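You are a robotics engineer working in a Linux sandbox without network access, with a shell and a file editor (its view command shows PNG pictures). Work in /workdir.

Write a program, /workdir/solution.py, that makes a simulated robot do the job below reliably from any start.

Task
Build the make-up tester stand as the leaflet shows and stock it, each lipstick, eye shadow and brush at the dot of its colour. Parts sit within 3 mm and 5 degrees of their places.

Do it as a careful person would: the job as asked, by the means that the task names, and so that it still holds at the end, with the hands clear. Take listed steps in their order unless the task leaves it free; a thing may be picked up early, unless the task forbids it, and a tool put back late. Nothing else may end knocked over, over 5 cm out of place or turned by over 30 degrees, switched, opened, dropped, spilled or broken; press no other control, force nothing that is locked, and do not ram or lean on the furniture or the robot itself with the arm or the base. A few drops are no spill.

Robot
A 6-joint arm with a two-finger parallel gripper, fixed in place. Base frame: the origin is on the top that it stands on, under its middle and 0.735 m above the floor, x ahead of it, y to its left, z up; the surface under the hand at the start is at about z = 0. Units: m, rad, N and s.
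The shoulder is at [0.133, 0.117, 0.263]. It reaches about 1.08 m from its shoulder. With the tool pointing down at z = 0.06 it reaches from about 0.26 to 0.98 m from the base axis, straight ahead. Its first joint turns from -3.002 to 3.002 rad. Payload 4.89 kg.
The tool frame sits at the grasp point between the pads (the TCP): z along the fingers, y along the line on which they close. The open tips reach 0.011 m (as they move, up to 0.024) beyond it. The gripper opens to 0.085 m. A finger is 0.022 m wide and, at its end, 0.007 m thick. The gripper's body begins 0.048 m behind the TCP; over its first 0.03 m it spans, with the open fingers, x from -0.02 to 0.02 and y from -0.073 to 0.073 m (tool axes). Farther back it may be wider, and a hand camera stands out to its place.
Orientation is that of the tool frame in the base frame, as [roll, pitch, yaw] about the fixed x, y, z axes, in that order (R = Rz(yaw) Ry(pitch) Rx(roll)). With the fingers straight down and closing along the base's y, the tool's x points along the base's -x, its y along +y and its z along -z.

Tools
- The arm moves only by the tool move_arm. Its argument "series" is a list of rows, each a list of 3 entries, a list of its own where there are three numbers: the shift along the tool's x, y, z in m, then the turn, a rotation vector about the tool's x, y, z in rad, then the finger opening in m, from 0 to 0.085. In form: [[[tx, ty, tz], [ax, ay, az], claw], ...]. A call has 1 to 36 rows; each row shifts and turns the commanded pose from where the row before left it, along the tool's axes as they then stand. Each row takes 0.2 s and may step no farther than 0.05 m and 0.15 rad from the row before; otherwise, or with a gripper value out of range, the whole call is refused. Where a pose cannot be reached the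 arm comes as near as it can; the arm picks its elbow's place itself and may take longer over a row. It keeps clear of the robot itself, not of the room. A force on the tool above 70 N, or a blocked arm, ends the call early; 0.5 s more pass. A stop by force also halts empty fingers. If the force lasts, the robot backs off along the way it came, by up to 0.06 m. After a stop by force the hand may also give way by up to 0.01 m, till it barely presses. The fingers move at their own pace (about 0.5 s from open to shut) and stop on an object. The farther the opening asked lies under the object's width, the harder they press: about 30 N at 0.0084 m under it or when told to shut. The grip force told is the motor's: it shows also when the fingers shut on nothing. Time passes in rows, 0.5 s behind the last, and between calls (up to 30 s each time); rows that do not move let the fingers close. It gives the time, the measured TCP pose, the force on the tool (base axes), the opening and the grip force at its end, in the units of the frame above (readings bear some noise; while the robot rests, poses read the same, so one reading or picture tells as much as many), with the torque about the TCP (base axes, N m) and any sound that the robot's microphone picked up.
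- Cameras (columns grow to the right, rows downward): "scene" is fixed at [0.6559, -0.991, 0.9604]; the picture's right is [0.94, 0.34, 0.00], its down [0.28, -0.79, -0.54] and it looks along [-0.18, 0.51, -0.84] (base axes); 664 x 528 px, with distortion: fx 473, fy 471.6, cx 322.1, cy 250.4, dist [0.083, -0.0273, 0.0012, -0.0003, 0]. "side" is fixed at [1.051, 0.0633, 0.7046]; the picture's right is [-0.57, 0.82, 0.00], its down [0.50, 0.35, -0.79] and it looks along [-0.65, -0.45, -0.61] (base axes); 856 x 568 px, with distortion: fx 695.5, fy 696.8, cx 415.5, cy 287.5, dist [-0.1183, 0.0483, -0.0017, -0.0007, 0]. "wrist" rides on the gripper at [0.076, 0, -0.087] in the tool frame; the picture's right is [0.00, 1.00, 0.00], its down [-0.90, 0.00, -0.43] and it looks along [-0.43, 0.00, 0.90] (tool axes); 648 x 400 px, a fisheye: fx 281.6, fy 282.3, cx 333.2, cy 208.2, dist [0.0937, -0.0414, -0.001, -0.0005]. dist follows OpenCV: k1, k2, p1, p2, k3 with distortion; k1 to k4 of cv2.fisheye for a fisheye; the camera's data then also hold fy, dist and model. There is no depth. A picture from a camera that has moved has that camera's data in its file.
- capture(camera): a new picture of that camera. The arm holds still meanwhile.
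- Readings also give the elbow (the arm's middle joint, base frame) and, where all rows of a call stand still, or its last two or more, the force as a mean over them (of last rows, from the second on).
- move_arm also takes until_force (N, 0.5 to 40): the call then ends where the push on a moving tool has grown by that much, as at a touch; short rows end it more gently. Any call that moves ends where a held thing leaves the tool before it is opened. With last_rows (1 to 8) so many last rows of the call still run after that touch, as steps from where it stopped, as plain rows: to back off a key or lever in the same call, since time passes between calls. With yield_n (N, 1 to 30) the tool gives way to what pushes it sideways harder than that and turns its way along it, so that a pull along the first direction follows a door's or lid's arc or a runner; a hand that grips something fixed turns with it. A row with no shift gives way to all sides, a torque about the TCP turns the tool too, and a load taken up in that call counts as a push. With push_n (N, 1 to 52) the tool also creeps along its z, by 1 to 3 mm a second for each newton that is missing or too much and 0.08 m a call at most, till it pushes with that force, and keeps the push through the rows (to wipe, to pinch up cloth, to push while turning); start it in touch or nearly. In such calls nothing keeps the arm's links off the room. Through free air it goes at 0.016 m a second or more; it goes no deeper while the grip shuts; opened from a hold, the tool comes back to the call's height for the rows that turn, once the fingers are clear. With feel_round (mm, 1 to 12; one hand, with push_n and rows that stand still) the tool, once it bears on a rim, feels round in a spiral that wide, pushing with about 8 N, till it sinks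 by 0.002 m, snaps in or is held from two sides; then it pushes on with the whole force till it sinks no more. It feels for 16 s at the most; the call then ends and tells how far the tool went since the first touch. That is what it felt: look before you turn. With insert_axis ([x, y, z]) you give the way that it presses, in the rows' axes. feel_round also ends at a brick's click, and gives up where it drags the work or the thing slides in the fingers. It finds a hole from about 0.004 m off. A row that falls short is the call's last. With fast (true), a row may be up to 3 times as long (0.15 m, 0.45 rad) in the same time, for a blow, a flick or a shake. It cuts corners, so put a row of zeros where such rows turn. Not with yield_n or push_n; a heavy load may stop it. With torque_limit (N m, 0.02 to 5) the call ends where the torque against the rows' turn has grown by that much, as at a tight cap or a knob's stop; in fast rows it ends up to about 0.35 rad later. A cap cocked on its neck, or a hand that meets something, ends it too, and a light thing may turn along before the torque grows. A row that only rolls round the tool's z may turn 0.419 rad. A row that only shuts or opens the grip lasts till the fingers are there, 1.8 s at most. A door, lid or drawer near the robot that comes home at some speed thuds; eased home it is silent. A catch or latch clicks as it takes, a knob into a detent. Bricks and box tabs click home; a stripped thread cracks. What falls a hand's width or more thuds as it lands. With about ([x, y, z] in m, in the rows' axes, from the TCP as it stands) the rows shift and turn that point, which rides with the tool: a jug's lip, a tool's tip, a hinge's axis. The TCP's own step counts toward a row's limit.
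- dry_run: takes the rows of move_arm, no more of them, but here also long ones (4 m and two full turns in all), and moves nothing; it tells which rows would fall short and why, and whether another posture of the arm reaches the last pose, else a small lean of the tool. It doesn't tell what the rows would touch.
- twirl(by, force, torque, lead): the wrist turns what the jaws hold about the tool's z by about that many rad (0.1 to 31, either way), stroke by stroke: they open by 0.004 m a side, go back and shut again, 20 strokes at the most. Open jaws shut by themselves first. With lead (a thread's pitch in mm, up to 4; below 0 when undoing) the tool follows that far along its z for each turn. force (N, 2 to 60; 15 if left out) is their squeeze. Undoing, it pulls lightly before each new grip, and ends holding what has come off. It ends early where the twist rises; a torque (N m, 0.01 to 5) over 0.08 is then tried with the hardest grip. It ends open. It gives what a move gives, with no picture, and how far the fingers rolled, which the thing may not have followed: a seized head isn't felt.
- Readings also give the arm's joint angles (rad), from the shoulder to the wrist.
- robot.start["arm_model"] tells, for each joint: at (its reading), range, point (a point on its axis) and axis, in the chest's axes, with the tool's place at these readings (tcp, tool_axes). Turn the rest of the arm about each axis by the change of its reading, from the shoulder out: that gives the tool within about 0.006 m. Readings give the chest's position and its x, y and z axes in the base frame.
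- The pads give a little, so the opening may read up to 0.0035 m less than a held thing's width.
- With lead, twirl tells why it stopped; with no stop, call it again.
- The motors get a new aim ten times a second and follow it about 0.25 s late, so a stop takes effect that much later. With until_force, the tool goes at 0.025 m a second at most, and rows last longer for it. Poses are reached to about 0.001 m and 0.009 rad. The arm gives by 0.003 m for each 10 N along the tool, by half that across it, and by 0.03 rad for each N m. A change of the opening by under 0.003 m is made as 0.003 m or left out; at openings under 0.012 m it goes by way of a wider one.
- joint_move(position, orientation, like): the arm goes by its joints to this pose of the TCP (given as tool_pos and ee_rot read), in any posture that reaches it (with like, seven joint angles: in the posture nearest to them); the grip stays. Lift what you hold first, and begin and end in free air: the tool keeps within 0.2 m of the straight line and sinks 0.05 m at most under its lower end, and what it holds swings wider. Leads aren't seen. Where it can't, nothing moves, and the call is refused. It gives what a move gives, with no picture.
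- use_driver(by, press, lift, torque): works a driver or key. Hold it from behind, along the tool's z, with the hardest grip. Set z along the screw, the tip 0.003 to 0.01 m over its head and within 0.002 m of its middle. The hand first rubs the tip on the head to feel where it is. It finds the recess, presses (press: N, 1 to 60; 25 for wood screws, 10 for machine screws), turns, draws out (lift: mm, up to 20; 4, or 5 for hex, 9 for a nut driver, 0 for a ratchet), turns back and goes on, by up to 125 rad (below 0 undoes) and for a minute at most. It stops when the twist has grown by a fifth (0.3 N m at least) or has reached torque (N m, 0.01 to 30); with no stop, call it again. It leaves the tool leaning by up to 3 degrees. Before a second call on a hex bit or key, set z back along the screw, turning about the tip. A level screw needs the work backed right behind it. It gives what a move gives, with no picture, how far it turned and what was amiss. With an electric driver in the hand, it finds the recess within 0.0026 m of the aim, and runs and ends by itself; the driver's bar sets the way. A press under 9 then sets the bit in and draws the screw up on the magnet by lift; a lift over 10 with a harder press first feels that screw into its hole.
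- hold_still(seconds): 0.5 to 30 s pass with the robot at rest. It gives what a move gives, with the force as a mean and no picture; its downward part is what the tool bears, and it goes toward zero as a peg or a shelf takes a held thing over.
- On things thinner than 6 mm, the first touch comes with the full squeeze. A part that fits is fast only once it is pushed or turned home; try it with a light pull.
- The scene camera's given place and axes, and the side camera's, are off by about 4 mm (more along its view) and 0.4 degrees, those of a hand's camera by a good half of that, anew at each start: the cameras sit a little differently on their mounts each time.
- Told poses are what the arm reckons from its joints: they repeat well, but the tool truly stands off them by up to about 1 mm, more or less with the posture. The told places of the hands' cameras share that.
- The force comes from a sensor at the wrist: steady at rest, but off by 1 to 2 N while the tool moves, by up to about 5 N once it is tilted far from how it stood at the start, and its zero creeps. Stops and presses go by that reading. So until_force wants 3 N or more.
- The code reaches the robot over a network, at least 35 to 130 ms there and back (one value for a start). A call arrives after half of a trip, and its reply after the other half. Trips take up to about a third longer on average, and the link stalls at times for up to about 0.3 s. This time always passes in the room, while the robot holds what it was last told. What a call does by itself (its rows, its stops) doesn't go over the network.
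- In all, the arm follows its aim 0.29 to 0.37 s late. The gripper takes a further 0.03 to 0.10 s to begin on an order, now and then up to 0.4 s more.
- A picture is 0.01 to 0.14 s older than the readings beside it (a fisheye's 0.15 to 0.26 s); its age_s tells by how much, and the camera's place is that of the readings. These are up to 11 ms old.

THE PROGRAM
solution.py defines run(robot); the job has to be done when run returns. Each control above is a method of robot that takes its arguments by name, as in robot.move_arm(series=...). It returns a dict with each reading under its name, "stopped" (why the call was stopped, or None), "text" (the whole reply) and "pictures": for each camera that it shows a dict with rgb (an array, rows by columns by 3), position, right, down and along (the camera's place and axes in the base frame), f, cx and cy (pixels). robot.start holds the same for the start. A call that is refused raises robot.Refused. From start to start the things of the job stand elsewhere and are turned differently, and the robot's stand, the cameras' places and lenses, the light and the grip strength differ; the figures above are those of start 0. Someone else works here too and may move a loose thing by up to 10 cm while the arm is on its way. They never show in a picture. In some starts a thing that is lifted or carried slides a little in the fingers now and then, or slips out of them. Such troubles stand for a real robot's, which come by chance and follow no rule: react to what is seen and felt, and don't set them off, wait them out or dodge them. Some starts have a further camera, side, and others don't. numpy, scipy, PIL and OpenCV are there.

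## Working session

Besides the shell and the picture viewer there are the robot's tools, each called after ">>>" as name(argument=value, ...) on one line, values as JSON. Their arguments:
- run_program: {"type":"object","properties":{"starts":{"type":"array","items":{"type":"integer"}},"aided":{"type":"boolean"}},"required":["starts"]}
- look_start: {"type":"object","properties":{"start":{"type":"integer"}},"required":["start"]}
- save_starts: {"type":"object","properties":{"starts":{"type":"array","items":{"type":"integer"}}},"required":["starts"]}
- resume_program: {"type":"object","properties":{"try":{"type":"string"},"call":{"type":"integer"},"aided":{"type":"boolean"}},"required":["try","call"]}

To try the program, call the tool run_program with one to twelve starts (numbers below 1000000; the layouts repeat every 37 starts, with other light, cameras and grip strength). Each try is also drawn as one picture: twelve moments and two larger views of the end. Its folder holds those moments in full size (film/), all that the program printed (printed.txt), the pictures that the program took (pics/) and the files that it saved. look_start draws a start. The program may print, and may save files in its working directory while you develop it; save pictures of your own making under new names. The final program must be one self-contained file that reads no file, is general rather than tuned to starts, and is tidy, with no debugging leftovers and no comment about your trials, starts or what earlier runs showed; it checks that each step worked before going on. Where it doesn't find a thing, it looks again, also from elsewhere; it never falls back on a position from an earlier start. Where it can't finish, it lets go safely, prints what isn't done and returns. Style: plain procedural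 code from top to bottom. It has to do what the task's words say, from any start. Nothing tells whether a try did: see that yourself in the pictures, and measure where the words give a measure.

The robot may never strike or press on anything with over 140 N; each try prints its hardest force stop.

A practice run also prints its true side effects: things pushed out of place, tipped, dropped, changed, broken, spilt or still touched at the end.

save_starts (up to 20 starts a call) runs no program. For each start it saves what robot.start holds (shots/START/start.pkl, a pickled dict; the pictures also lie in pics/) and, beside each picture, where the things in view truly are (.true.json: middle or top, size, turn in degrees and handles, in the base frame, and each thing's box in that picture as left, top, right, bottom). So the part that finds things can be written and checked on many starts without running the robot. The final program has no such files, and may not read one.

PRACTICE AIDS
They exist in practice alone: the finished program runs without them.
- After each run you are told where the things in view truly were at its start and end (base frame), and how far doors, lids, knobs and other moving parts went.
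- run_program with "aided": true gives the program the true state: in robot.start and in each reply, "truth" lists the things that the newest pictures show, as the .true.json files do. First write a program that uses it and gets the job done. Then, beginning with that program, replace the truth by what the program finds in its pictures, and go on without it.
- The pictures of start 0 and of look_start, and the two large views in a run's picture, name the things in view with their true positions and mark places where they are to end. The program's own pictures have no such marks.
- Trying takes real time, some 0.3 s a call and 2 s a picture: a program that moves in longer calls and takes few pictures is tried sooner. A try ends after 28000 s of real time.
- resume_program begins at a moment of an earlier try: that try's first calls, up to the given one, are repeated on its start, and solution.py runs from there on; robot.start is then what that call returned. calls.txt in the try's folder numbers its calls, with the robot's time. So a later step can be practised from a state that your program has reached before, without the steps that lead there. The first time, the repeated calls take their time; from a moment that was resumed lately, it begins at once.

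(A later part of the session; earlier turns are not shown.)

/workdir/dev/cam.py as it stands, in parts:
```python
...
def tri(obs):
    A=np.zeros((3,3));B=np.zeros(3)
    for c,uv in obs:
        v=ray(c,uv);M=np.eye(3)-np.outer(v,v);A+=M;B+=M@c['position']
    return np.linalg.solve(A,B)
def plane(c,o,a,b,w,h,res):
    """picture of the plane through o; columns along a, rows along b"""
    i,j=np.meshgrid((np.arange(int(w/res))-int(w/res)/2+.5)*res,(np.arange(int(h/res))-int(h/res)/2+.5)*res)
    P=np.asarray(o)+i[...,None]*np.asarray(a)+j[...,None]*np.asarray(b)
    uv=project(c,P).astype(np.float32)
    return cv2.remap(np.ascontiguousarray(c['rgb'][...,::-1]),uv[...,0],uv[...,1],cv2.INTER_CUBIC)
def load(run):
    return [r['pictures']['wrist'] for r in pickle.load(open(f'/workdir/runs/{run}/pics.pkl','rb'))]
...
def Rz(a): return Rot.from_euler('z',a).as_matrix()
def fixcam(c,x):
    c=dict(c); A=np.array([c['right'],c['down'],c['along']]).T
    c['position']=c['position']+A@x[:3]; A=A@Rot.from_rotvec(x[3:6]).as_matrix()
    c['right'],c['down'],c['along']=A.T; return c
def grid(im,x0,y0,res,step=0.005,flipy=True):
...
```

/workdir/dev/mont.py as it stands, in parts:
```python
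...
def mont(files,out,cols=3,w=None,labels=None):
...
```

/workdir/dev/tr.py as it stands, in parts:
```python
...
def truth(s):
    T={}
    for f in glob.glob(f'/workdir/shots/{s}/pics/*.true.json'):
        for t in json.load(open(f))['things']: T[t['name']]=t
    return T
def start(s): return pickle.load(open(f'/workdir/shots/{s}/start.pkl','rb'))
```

View /workdir/v/a.png

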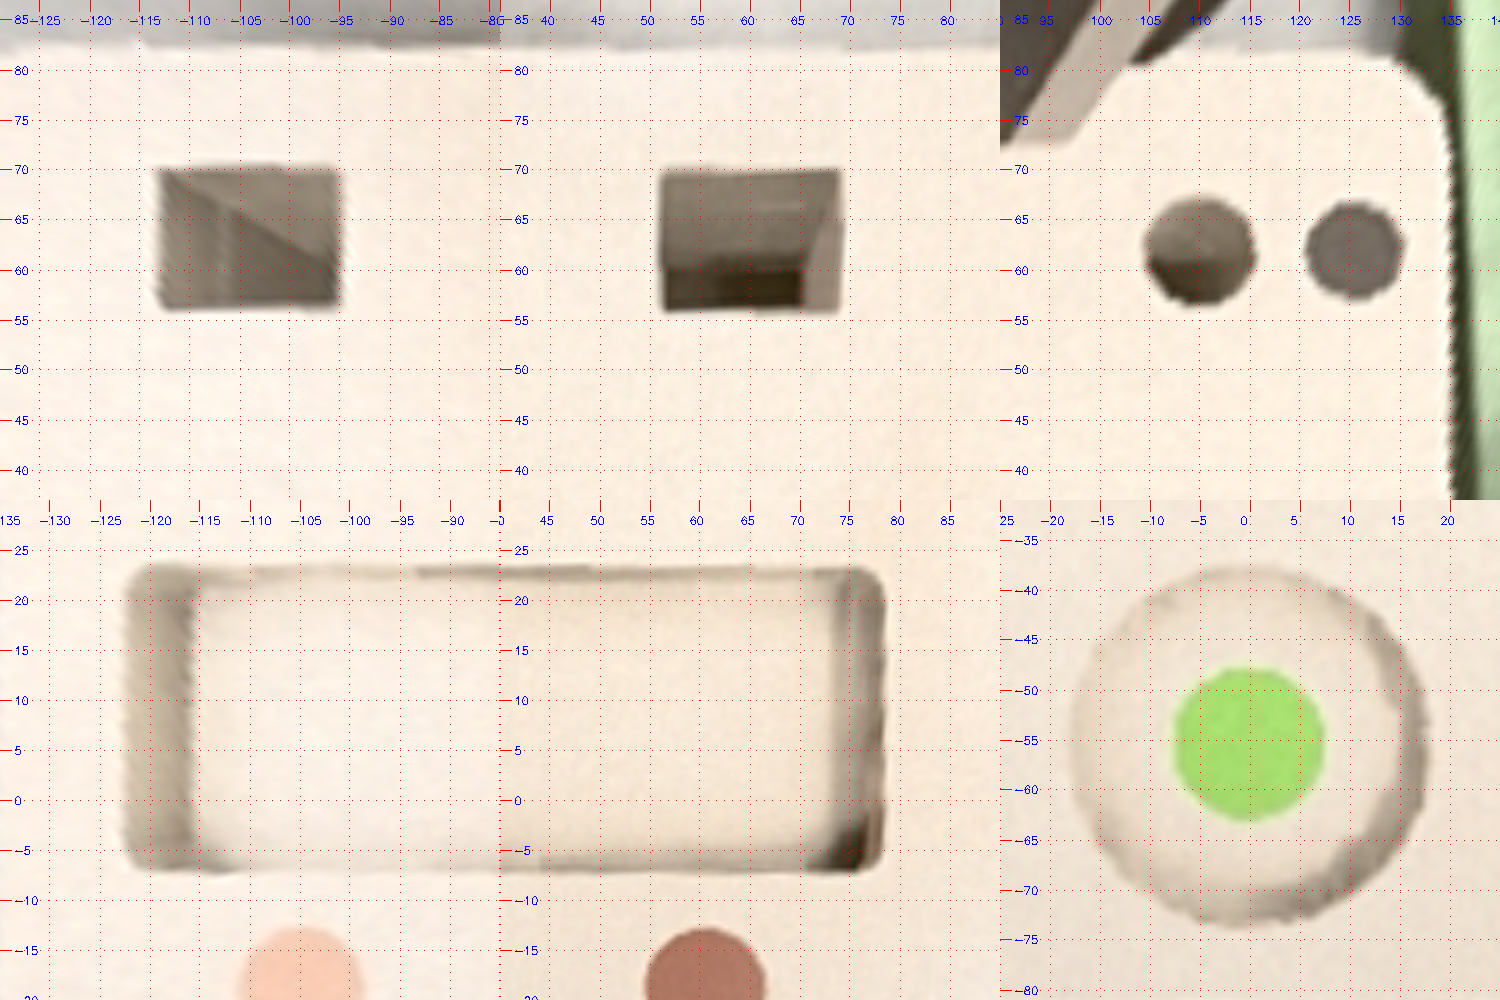

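```bash
cd /workdir; python3 - <<'E'
import sys; sys.path.insert(0,'/workdir/dev')
from cam import *; from mont import mont; from tr import *
ims=[];ims2=[]
for s in range(37):
    T=truth(s); d=start(s); b=T['tester stand base']; R=Rz(np.radians(b['yaw']))
    ims.append(plane(d['pictures']['scene'],b['centre'][:2]+[0.02],R[:,0],-R[:,1],0.29,0.18,0.00125))
    br=[np.array(T[n]['centre']) for n in ('blush brush','bronzer brush','eye brush')]
    R=Rz(np.radians(T['eye brush']['yaw']))
    r=T['lipstick riser']
    print(s,T['eye brush']['yaw'],np.round((br[0]-br[2])@R*1000)[:2],np.round((br[1]-br[2])@R*1000)[:2],'riser',np.round((np.array(r['centre'])-br[2])@R*1000)[:2],(r['yaw']-T['eye brush']['yaw']+90)%180-90, 'farpost r %.3f'%np.hypot(*((br[2]-R[:,0]*0.1)[:2]-[0.06,0])),'near r %.3f'%min(np.hypot(t['centre'][0]-0.06,t['centre'][1]) for t in T.values()))
mont(ims,'/workdir/v/a.png',7,None,list(range(37)))
E
```

```text
0 88.0 [100.  -1.] [50. -0.] riser [  -3. -145.] -2.0 farpost r 0.943 near r 0.178
1 93.0 [100.   1.] [50.  0.] riser [  -4. -123.] 0.0 farpost r 0.898 near r 0.183
2 82.0 [100.   1.] [49.  1.] riser [  -4. -123.] 0.0 farpost r 0.934 near r 0.266
3 50.0 [100.   0.] [50.  1.] riser [ -32. -134.] 8.0 farpost r 0.317 near r 0.312
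4 95.0 [99.  1.] [49.  1.] riser [ -34. -114.] -3.0 farpost r 0.954 near r 0.194
5 -5.0 [99. -1.] [50. -1.] riser [  -6. -123.] 0.0 farpost r 0.320 near r 0.343
6 42.0 [100.   0.] [50. -0.] riser [  -5. -123.] 0.0 farpost r 0.293 near r 0.286
7 90.0 [100.   1.] [50.  0.] riser [  -4. -123.] 0.0 farpost r 0.881 near r 0.239
8 102.0 [100.   1.] [50.  1.] riser [  -4. -123.] 0.0 farpost r 0.976 near r 0.185
9 43.0 [100.   1.] [50. -0.] riser [  -4. -123.] 0.0 farpost r 0.326 near r 0.306
10 42.0 [100.   1.] [50.  1.] riser [  -4. -123.] 0.0 farpost r 0.306 near r 0.322
11 53.0 [100.   2.] [50.  2.] riser [  -4. -122.] 0.0 farpost r 0.327 near r 0.326
12 98.0 [100.  -1.] [50. -0.] riser [  -5. -123.] 0.0 farpost r 0.919 near r 0.215
13 -9.0 [100.  -0.] [51. -0.] riser [  -5. -122.] 0.0 farpost r 0.324 near r 0.359
14 85.0 [99. -0.] [49.  0.] riser [  34. -128.] -1.0 farpost r 0.943 near r 0.218
15 -1.0 [100.   1.] [50.  1.] riser [  -4. -104.] 1.0 farpost r 0.317 near r 0.338
16 101.0 [100.   1.] [50.  0.] riser [  -5. -123.] 0.0 farpost r 0.915 near r 0.233
17 41.0 [100.  -1.] [50. -1.] riser [  35. -112.] 2.0 farpost r 0.323 near r 0.312
18 38.0 [100.  -1.] [50.  0.] riser [  -6. -123.] 0.0 farpost r 0.330 near r 0.319
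19 37.0 [100.   1.] [50. -0.] riser [  -4. -123.] 0.0 farpost r 0.315 near r 0.310
20 51.0 [100.   0.] [50.  0.] riser [  -5. -122.] 0.0 farpost r 0.320 near r 0.291
21 41.0 [100.   1.] [50.  1.] riser [  -6. -122.] 0.0 farpost r 0.303 near r 0.337
22 76.0 [100.   0.] [50.  0.] riser [  -5. -123.] 0.0 farpost r 0.886 near r 0.209
23 88.0 [100.  -1.] [50. -0.] riser [  -6. -122.] 0.0 farpost r 0.915 near r 0.175
24 43.0 [100.  -1.] [50. -0.] riser [  -5. -124.] 0.0 farpost r 0.318 near r 0.301
25 84.0 [100.  -1.] [49. -1.] riser [  -6. -123.] 0.0 farpost r 0.980 near r 0.207
26 93.0 [100.  -0.] [50.  0.] riser [  -8. -138.] -5.0 farpost r 0.894 near r 0.189
27 55.0 [100.  -0.] [50. -0.] riser [  -4. -123.] 0.0 farpost r 0.314 near r 0.311
28 39.0 [100.  -1.] [50. -0.] riser [  -6. -123.] 0.0 farpost r 0.322 near r 0.310
29 36.0 [100.   0.] [49. -0.] riser [  -6. -123.] 0.0 farpost r 0.303 near r 0.346
30 51.0 [101.   1.] [51.  0.] riser [  -4. -123.] 0.0 farpost r 0.329 near r 0.296
31 87.0 [99.  0.] [50. -0.] riser [ 142. -191.] 18.0 farpost r 0.893 near r 0.216
32 91.0 [100.   0.] [50.  0.] riser [  36. -139.] -1.0 farpost r 0.904 near r 0.236
33 44.0 [100.  -1.] [50. -1.] riser [  -6. -123.] 0.0 farpost r 0.322 near r 0.308
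34 43.0 [100.   1.] [50.  1.] riser [  -4. -123.] 0.0 farpost r 0.334 near r 0.305
35 94.0 [100.   0.] [50. -0.] riser [ -17. -138.] -3.0 farpost r 0.938 near r 0.207
36 51.0 [99. -1.] [50. -1.] riser [  -5. -124.] 0.0 farpost r 0.333 near r 0.297
```

View /workdir/v/a.png

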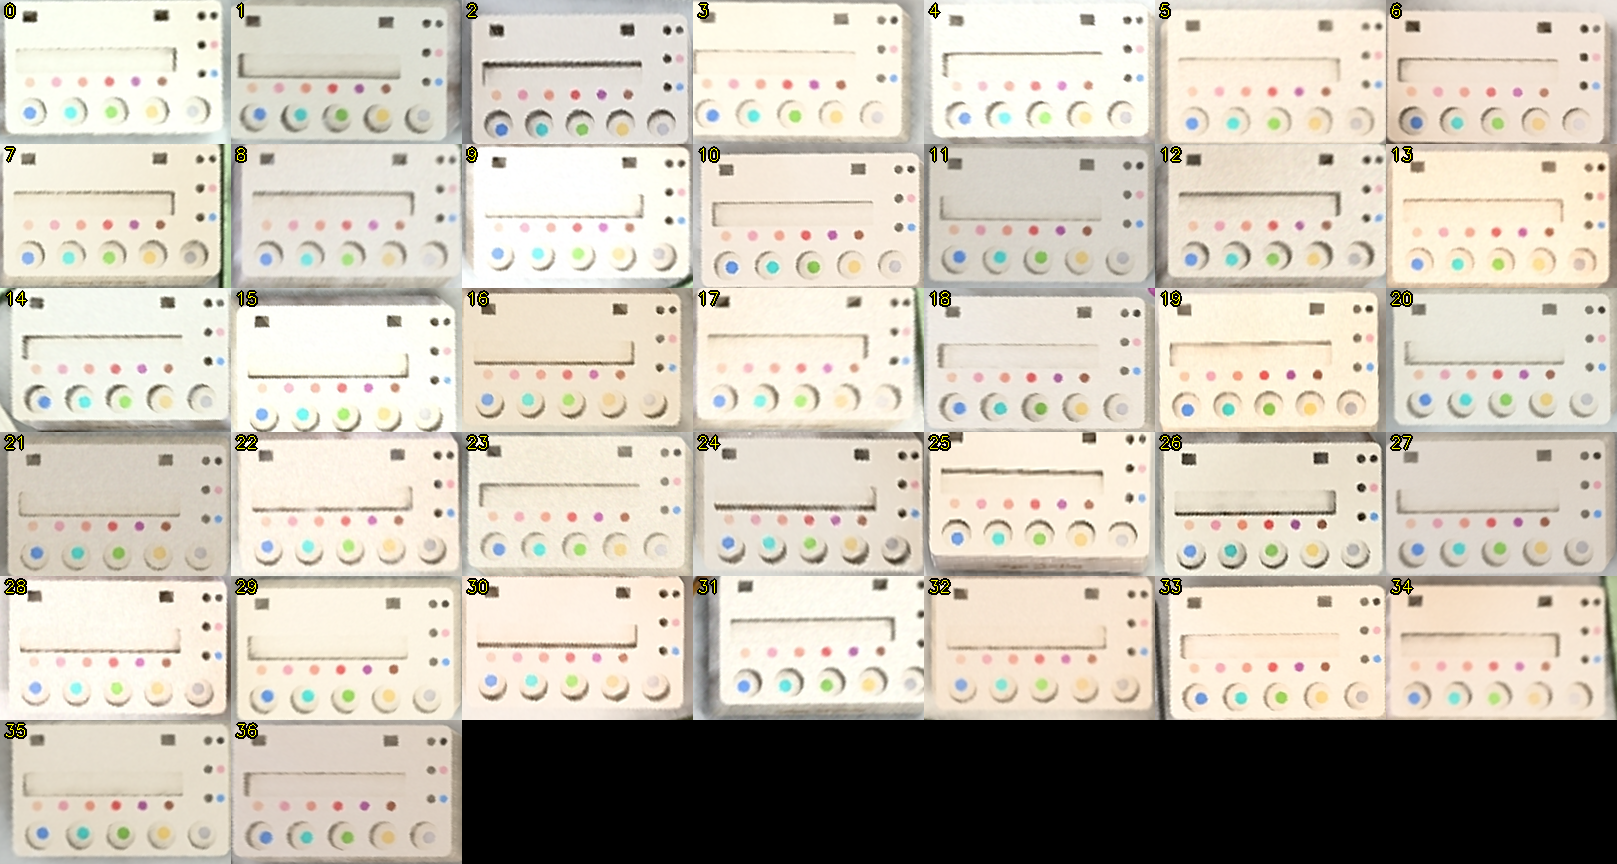

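```bash
cd /workdir; python3 - <<'E'
import sys; sys.path.insert(0,'/workdir/dev')
from cam import *; from mont import mont; from tr import *
ims=[]
for s in range(37):
    T=truth(s); d=start(s); b=T['eye brush']; R=Rz(np.radians(b['yaw']))
    ims.append(plane(d['pictures']['scene'],np.array(b['centre'][:2]+[0.03])-R[:,1]*0.03,R[:,0],-R[:,1],0.40,0.36,0.0017))
mont(ims,'/workdir/v/a.png',8,None,list(range(37)))
E
```

```text
(no output)
```

View /workdir/v/a.png

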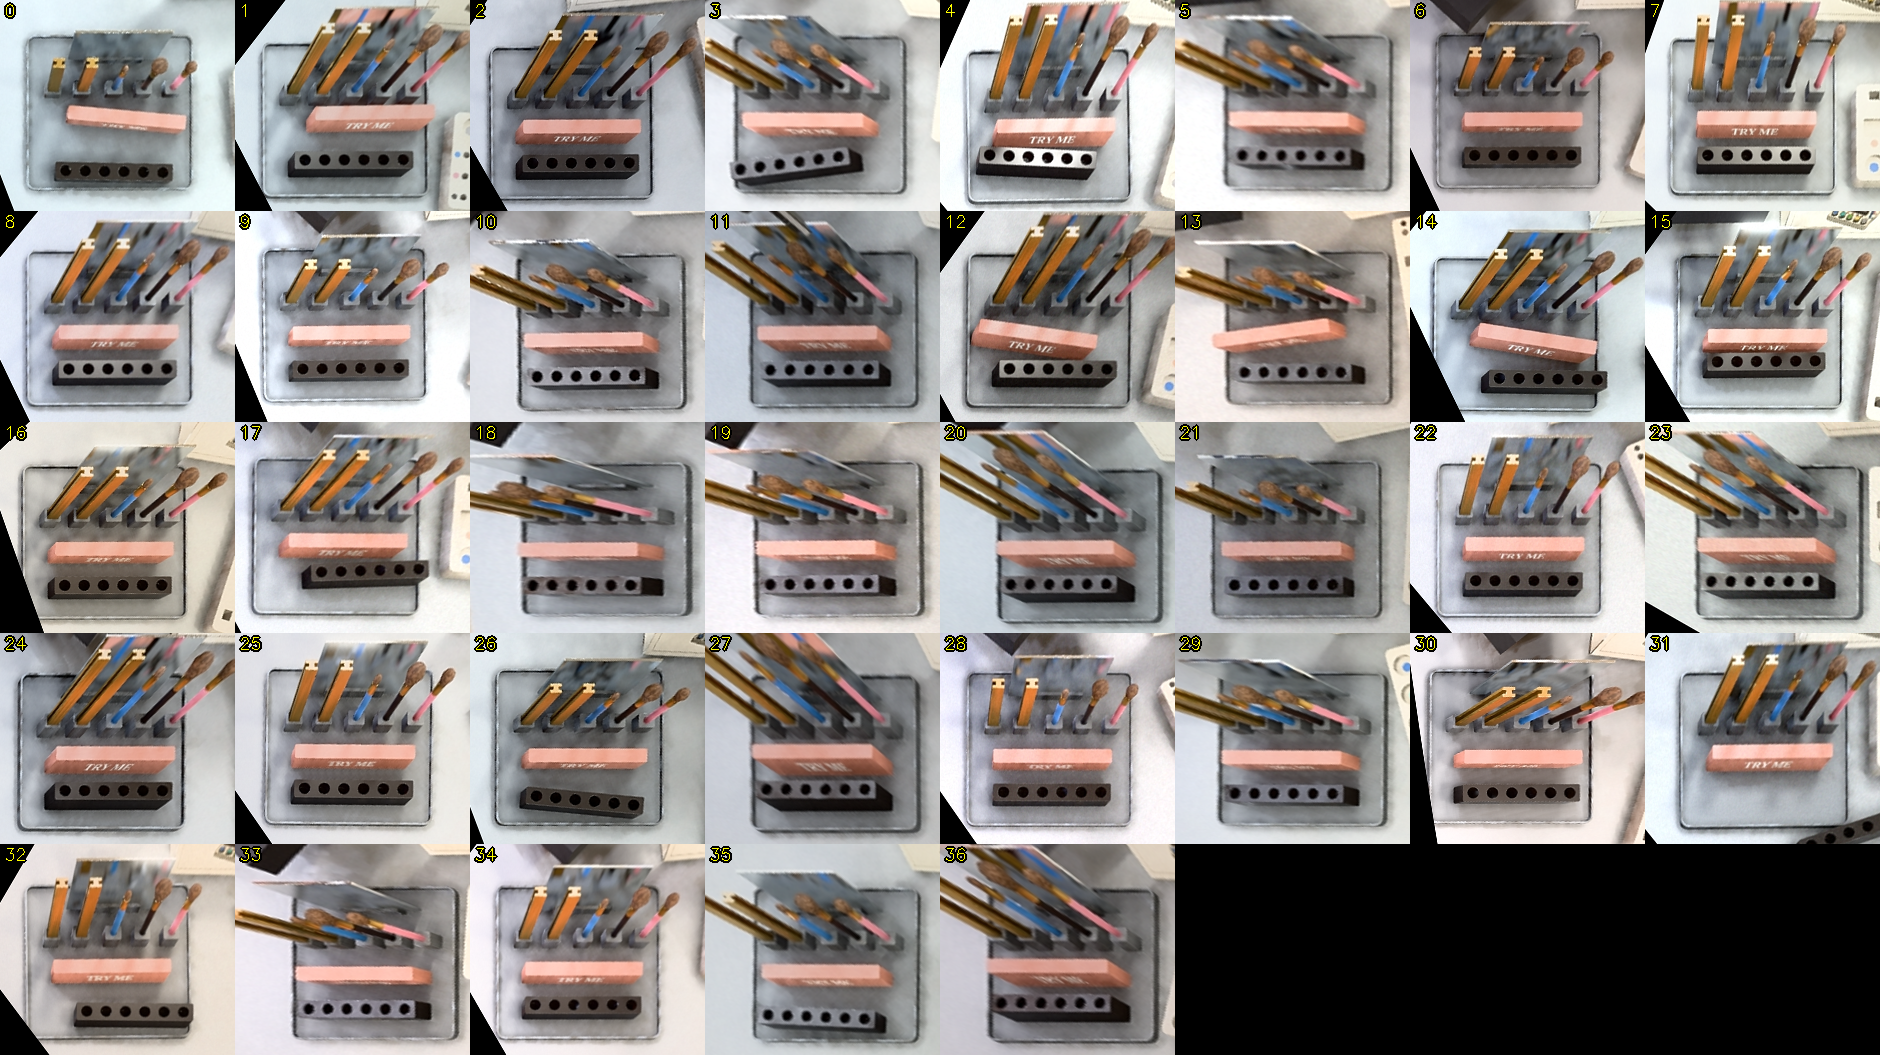

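```bash
cd /workdir; python3 - <<'E'
import sys; sys.path.insert(0,'/workdir/dev')
from cam import *; from mont import mont
C=load('004_start0')
x,poses,P=pickle.load(open('/workdir/dev/ba0.pkl','rb'))
x=x.copy(); x[:3]-=0.0162*np.array([0,-0.43,0.903]); print(x)
pickle.dump(x,open('/workdir/dev/x0.pkl','wb'))
C=[fixcam(c,x) for c in C]
s=1.5
def T(*o): return tri([(C[k],(u/s,v/s)) for k,u,v in o])
R=Rz(np.radians(88)); o=np.array([0.354,-0.797,0])
def L(p): return np.round((p-o)@R*1000,1)
print('post1',L(T((16,1408-972,175),(19,1346-972,956-600),(21,1496-972,1473-1200))))
print('post2',L(T((16,1581-972,181),(19,1236-972,949-600),(21,1336-972,1468-1200))))
print('mirror a',L(T((16,1152-972,308),(19,1659-972,808-600),(20,676,1523-1200),(17,417,707-600))))
print('mirror b',L(T((16,1476-972,319),(19,1306-972,794-600),(20,339,1516-1200),(17,428,1019-600))))
print('bronzer',L(T((16,1142-972,180),(19,1592-972,951-600),(17,570,782-600))))
print('riser hole',L(T((14,310,147),(17,773,737-600),(19,1568-972,1047-600))),L(T((14,760,177),(17,717,963-600),(19,1362-972,1038-600))))
print('header',L(T((14,275,305),(17,680,654-600),(16,1149-972,42))),L(T((14,683,339),(17,611,960-600),(16,1491-972,41))),L(T((14,281,335),(17,643,649-600),(16,1148-972,78))))
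Rr=Rz(np.radians(86))
ims=[grid(plane(C[13],[0.499,-0.805,0.032],Rr[:,0],-Rr[:,1],0.22,0.05,0.000125),0,0,0.000125)]
ims.append(grid(plane(C[14],[0.499,-0.805,0.032],Rr[:,0],-Rr[:,1],0.22,0.05,0.000125),0,0,0.000125))
mont(ims,'/workdir/v/a.png',1)
E
```

```text
[ 0.0005272   0.00206608 -0.00385006  0.00016249  0.00151308  0.00296654]
post1 [-5.530e+01  1.000e-01  1.377e+02]
post2 [-105.2    0.3  137.6]
mirror a [ 75.8  59.8 106. ]
mirror b [-76.8  60.2 106.6]
bronzer [ 49.2  -0.9 124.6]
riser hole [  78.8 -146.6   32.2] [ -85.5 -142.5   32.7]
header [115.  -74.5  36. ] [-81.3 -55.7  36.9] [116.8 -53.1  35.6]
```

View /workdir/v/a.png

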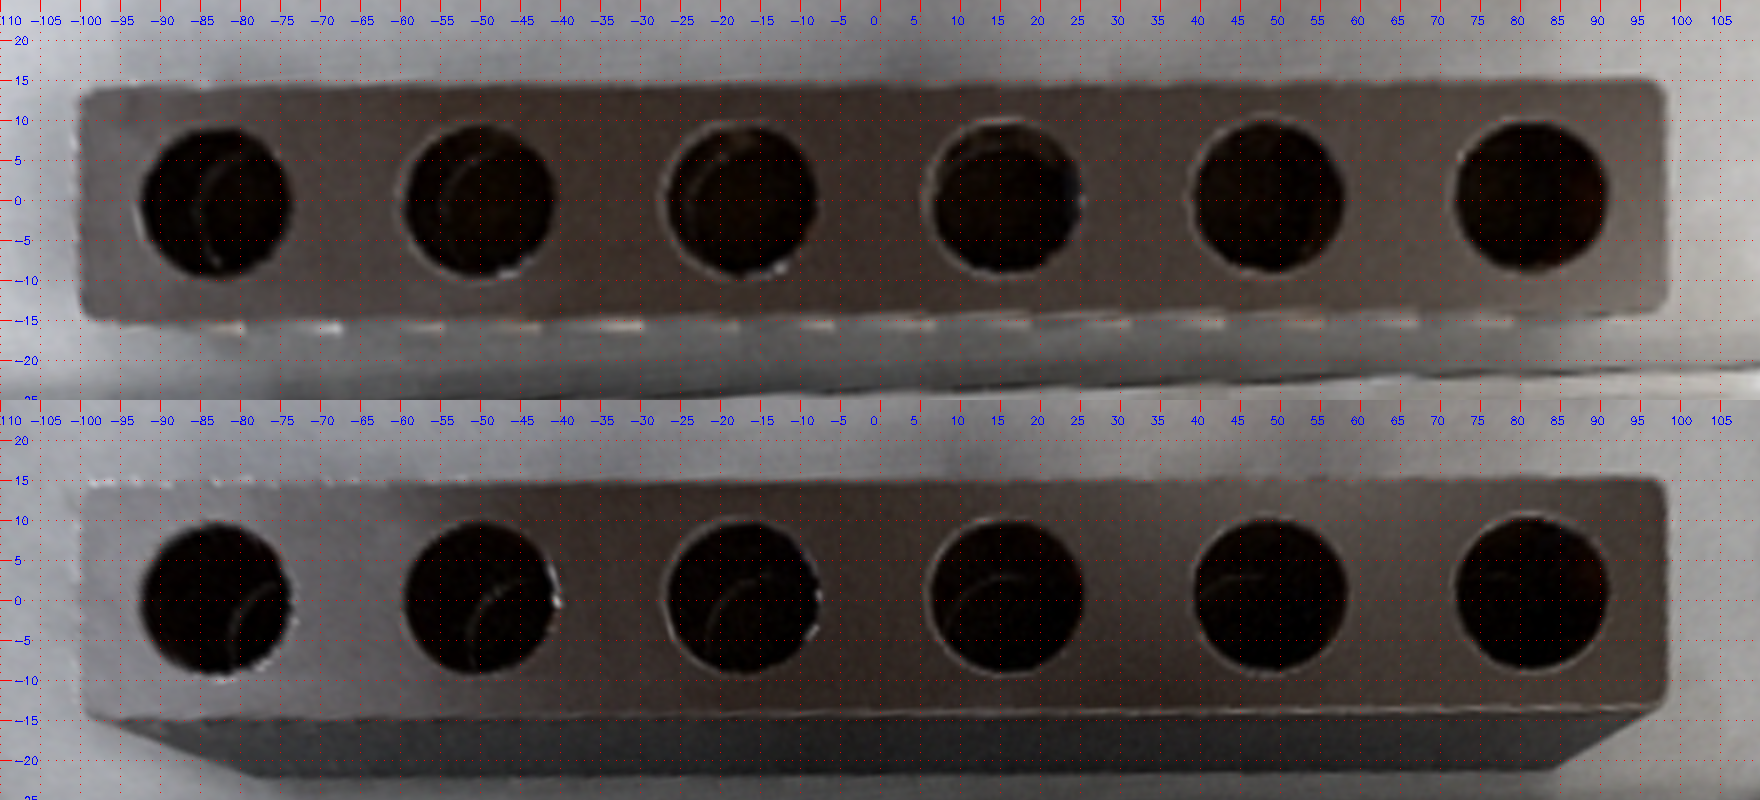

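```bash
cd /workdir; python3 - <<'E'
import sys; sys.path.insert(0,'/workdir/dev')
from cam import *; from mont import mont
C=load('004_start0'); C3=load('003_start0')
x=pickle.load(open('/workdir/dev/x0.pkl','rb'))
C=[fixcam(c,x) for c in C];C3=[fixcam(c,x) for c in C3]
R=Rz(np.radians(88)); o=np.array([0.354,-0.797,0])
def top(c,u,v,z,w,h,res): return grid(plane(c,o+R@[u,v,z],R[:,0],-R[:,1],w,h,res),u,v,res)
a=[top(C[16],-0.055,0,0.1377,0.03,0.03,0.0001),top(C[21],-0.055,0,0.1377,0.03,0.03,0.0001),top(C[16],-0.105,0,0.1377,0.03,0.03,0.0001),top(C[21],-0.07,0.06,0.1063,0.03,0.03,0.0001),top(C[19],0.07,0.06,0.1063,0.03,0.03,0.0001),top(C[17],0.05,0.0,0.022,0.03,0.03,0.0001)]
def side(c,p,z,w,h,res):
    d=np.array(p+[0])-c['position']; d[2]=0; d/=np.linalg.norm(d); a=np.cross(d,[0,0,1])
    return grid(plane(c,p+[z],a,[0,0,-1],w,h,res),0,z,res)
b=[side(C[14],[0.356,-0.747],0.07,0.05,0.15,0.00018),side(C[14],[0.354,-0.797],0.07,0.05,0.15,0.00018),side(C3[8],[0.358,-0.697],0.07,0.05,0.15,0.00018),side(C3[9],[0.356,-0.747],0.07,0.05,0.15,0.00018),side(C3[9],[0.358,-0.697],0.07,0.05,0.15,0.00018),side(C3[6],[0.332,-0.241],0.07,0.05,0.15,0.00018)]
A=np.hstack(a);B=np.hstack(b); B=np.pad(B,((0,0),(0,A.shape[1]-B.shape[1]),(0,0)))
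cv2.imwrite('/workdir/v/a.png',np.vstack([A,B]))
E
```

```text
(no output)
```

View /workdir/v/a.png

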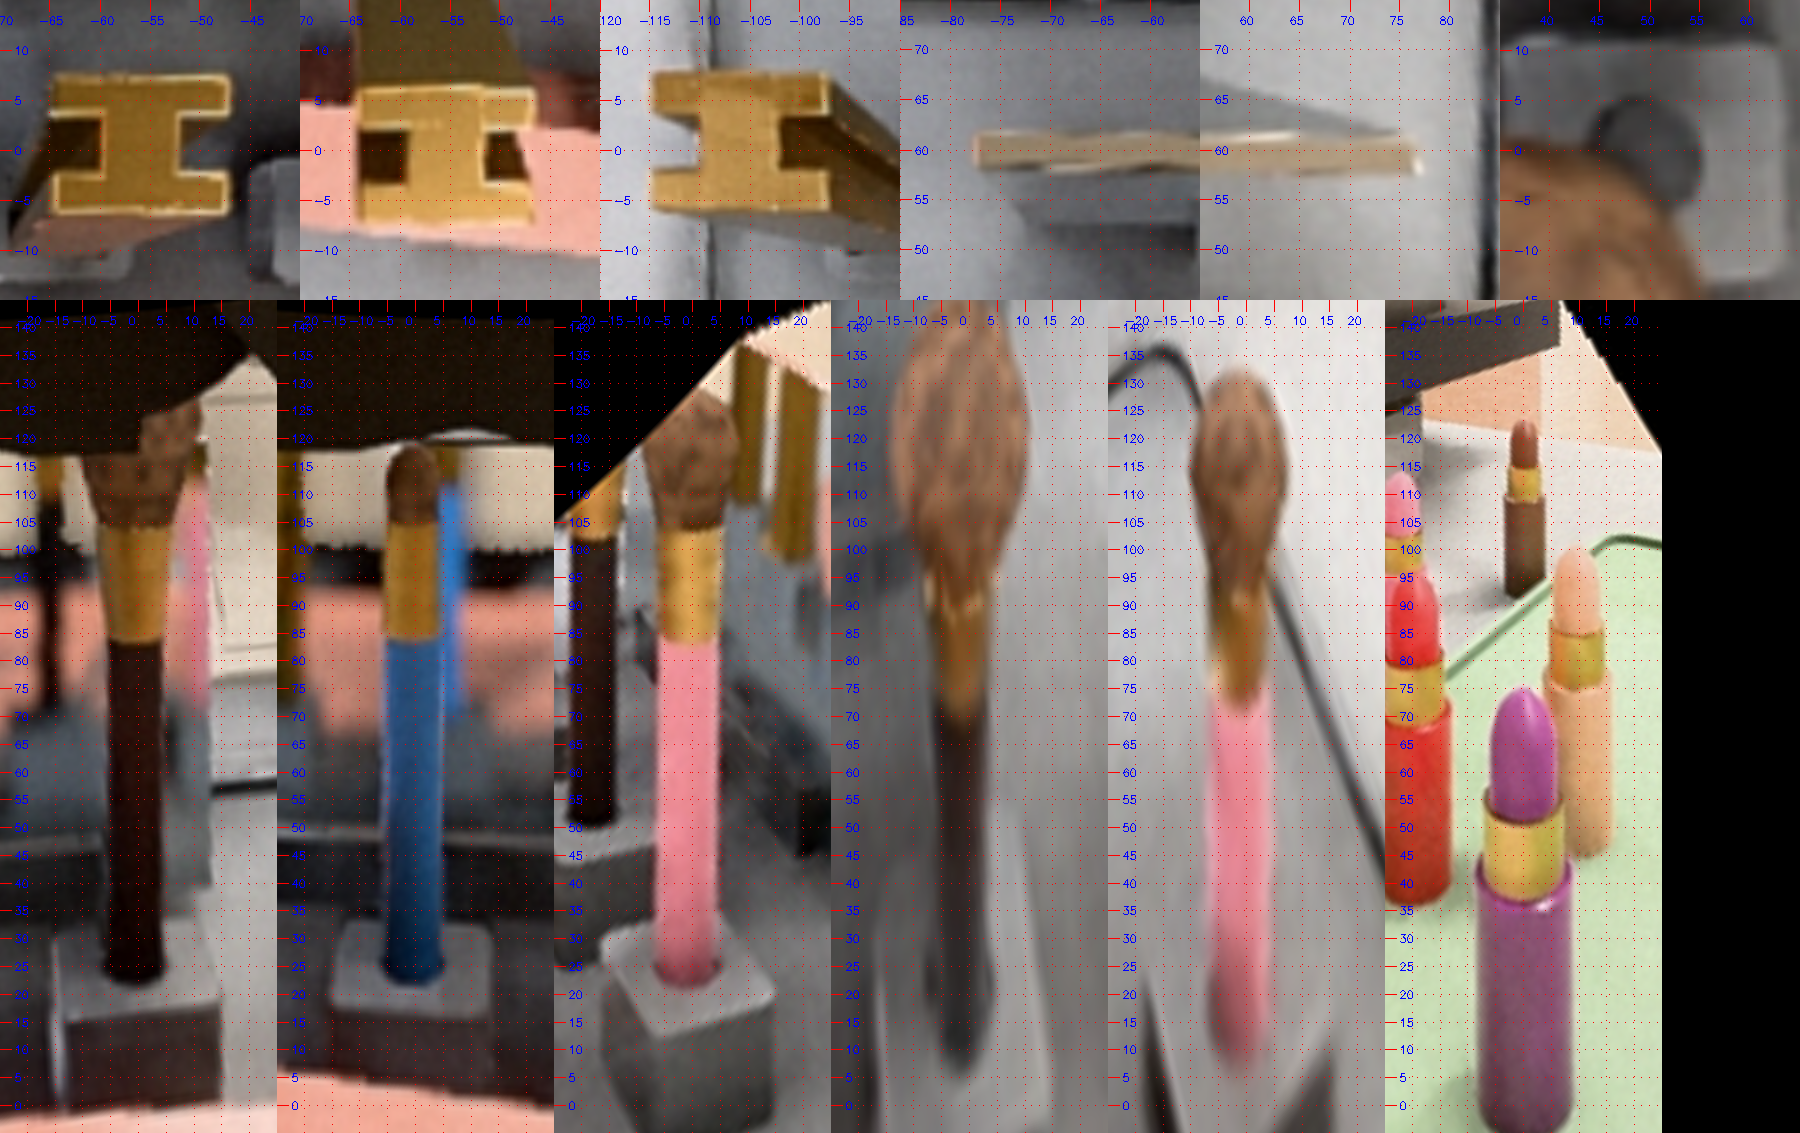

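```bash
cd /workdir; python3 - <<'E'
import sys; sys.path.insert(0,'/workdir/dev')
from cam import *; from mont import mont; from tr import *
S=set()
for s in range(37):
    d=start(s); m=d['arm_model']; P=np.array(m['point']); A=np.array(m['axis']); v=A[1]
    def pl(a): return np.linalg.norm(a-v*(a@v))
    S.add((tuple(np.round(d['chest position'],3)),tuple(P[0]),round(pl(P[3]-P[1]),3),round(pl(P[4]-P[3]),3),round((P[5]-P[0])@v,3),round(-(P[6]-P[5])@A[5],3),round((np.array(m['tcp'])-P[5])@A[6],3),str(m['range'])))
    if s<3: print([round((P[i]-P[0])@v,4) for i in range(7)])
for s in S: print(s)
ims=[]
for s,cam in [(1,'side'),(4,'scene'),(2,'scene'),(3,'scene'),(32,'side'),(16,'side'),(33,'side'),(19,'side')]:
    d=start(s); c=d['pictures'][cam]; p=np.array(d['tool_pos'])+[0,0,0.07]
    ims.append(plane(c,p,c['right'],np.array([0,0,-1.]),0.24,0.24,0.0006))
mont(ims,'/workdir/v/a.png',4)
E
```

```text
[np.float64(0.0), np.float64(0.1379), np.float64(0.1379), np.float64(0.007), np.float64(0.007), np.float64(0.134), np.float64(0.134)]
[np.float64(0.0), np.float64(0.138), np.float64(0.138), np.float64(0.007), np.float64(0.007), np.float64(0.134), np.float64(0.1339)]
[np.float64(0.0), np.float64(0.138), np.float64(0.138), np.float64(0.007), np.float64(0.007), np.float64(0.134), np.float64(0.1339)]
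((np.float64(0.0), np.float64(0.0), np.float64(0.263)), (np.float64(0.06), np.float64(0.0), np.float64(0.0)), np.float64(0.425), np.float64(0.392), np.float64(0.134), np.float64(0.1), np.float64(0.242), '[[-2.96706, 2.96706], [-1.65806, 1.95477], [0.0, 0.0], [0.03491, 2.86234], [-1.15192, 4.76475], [-2.96706, 2.96706], [-3.05433, 3.05433]]')
```

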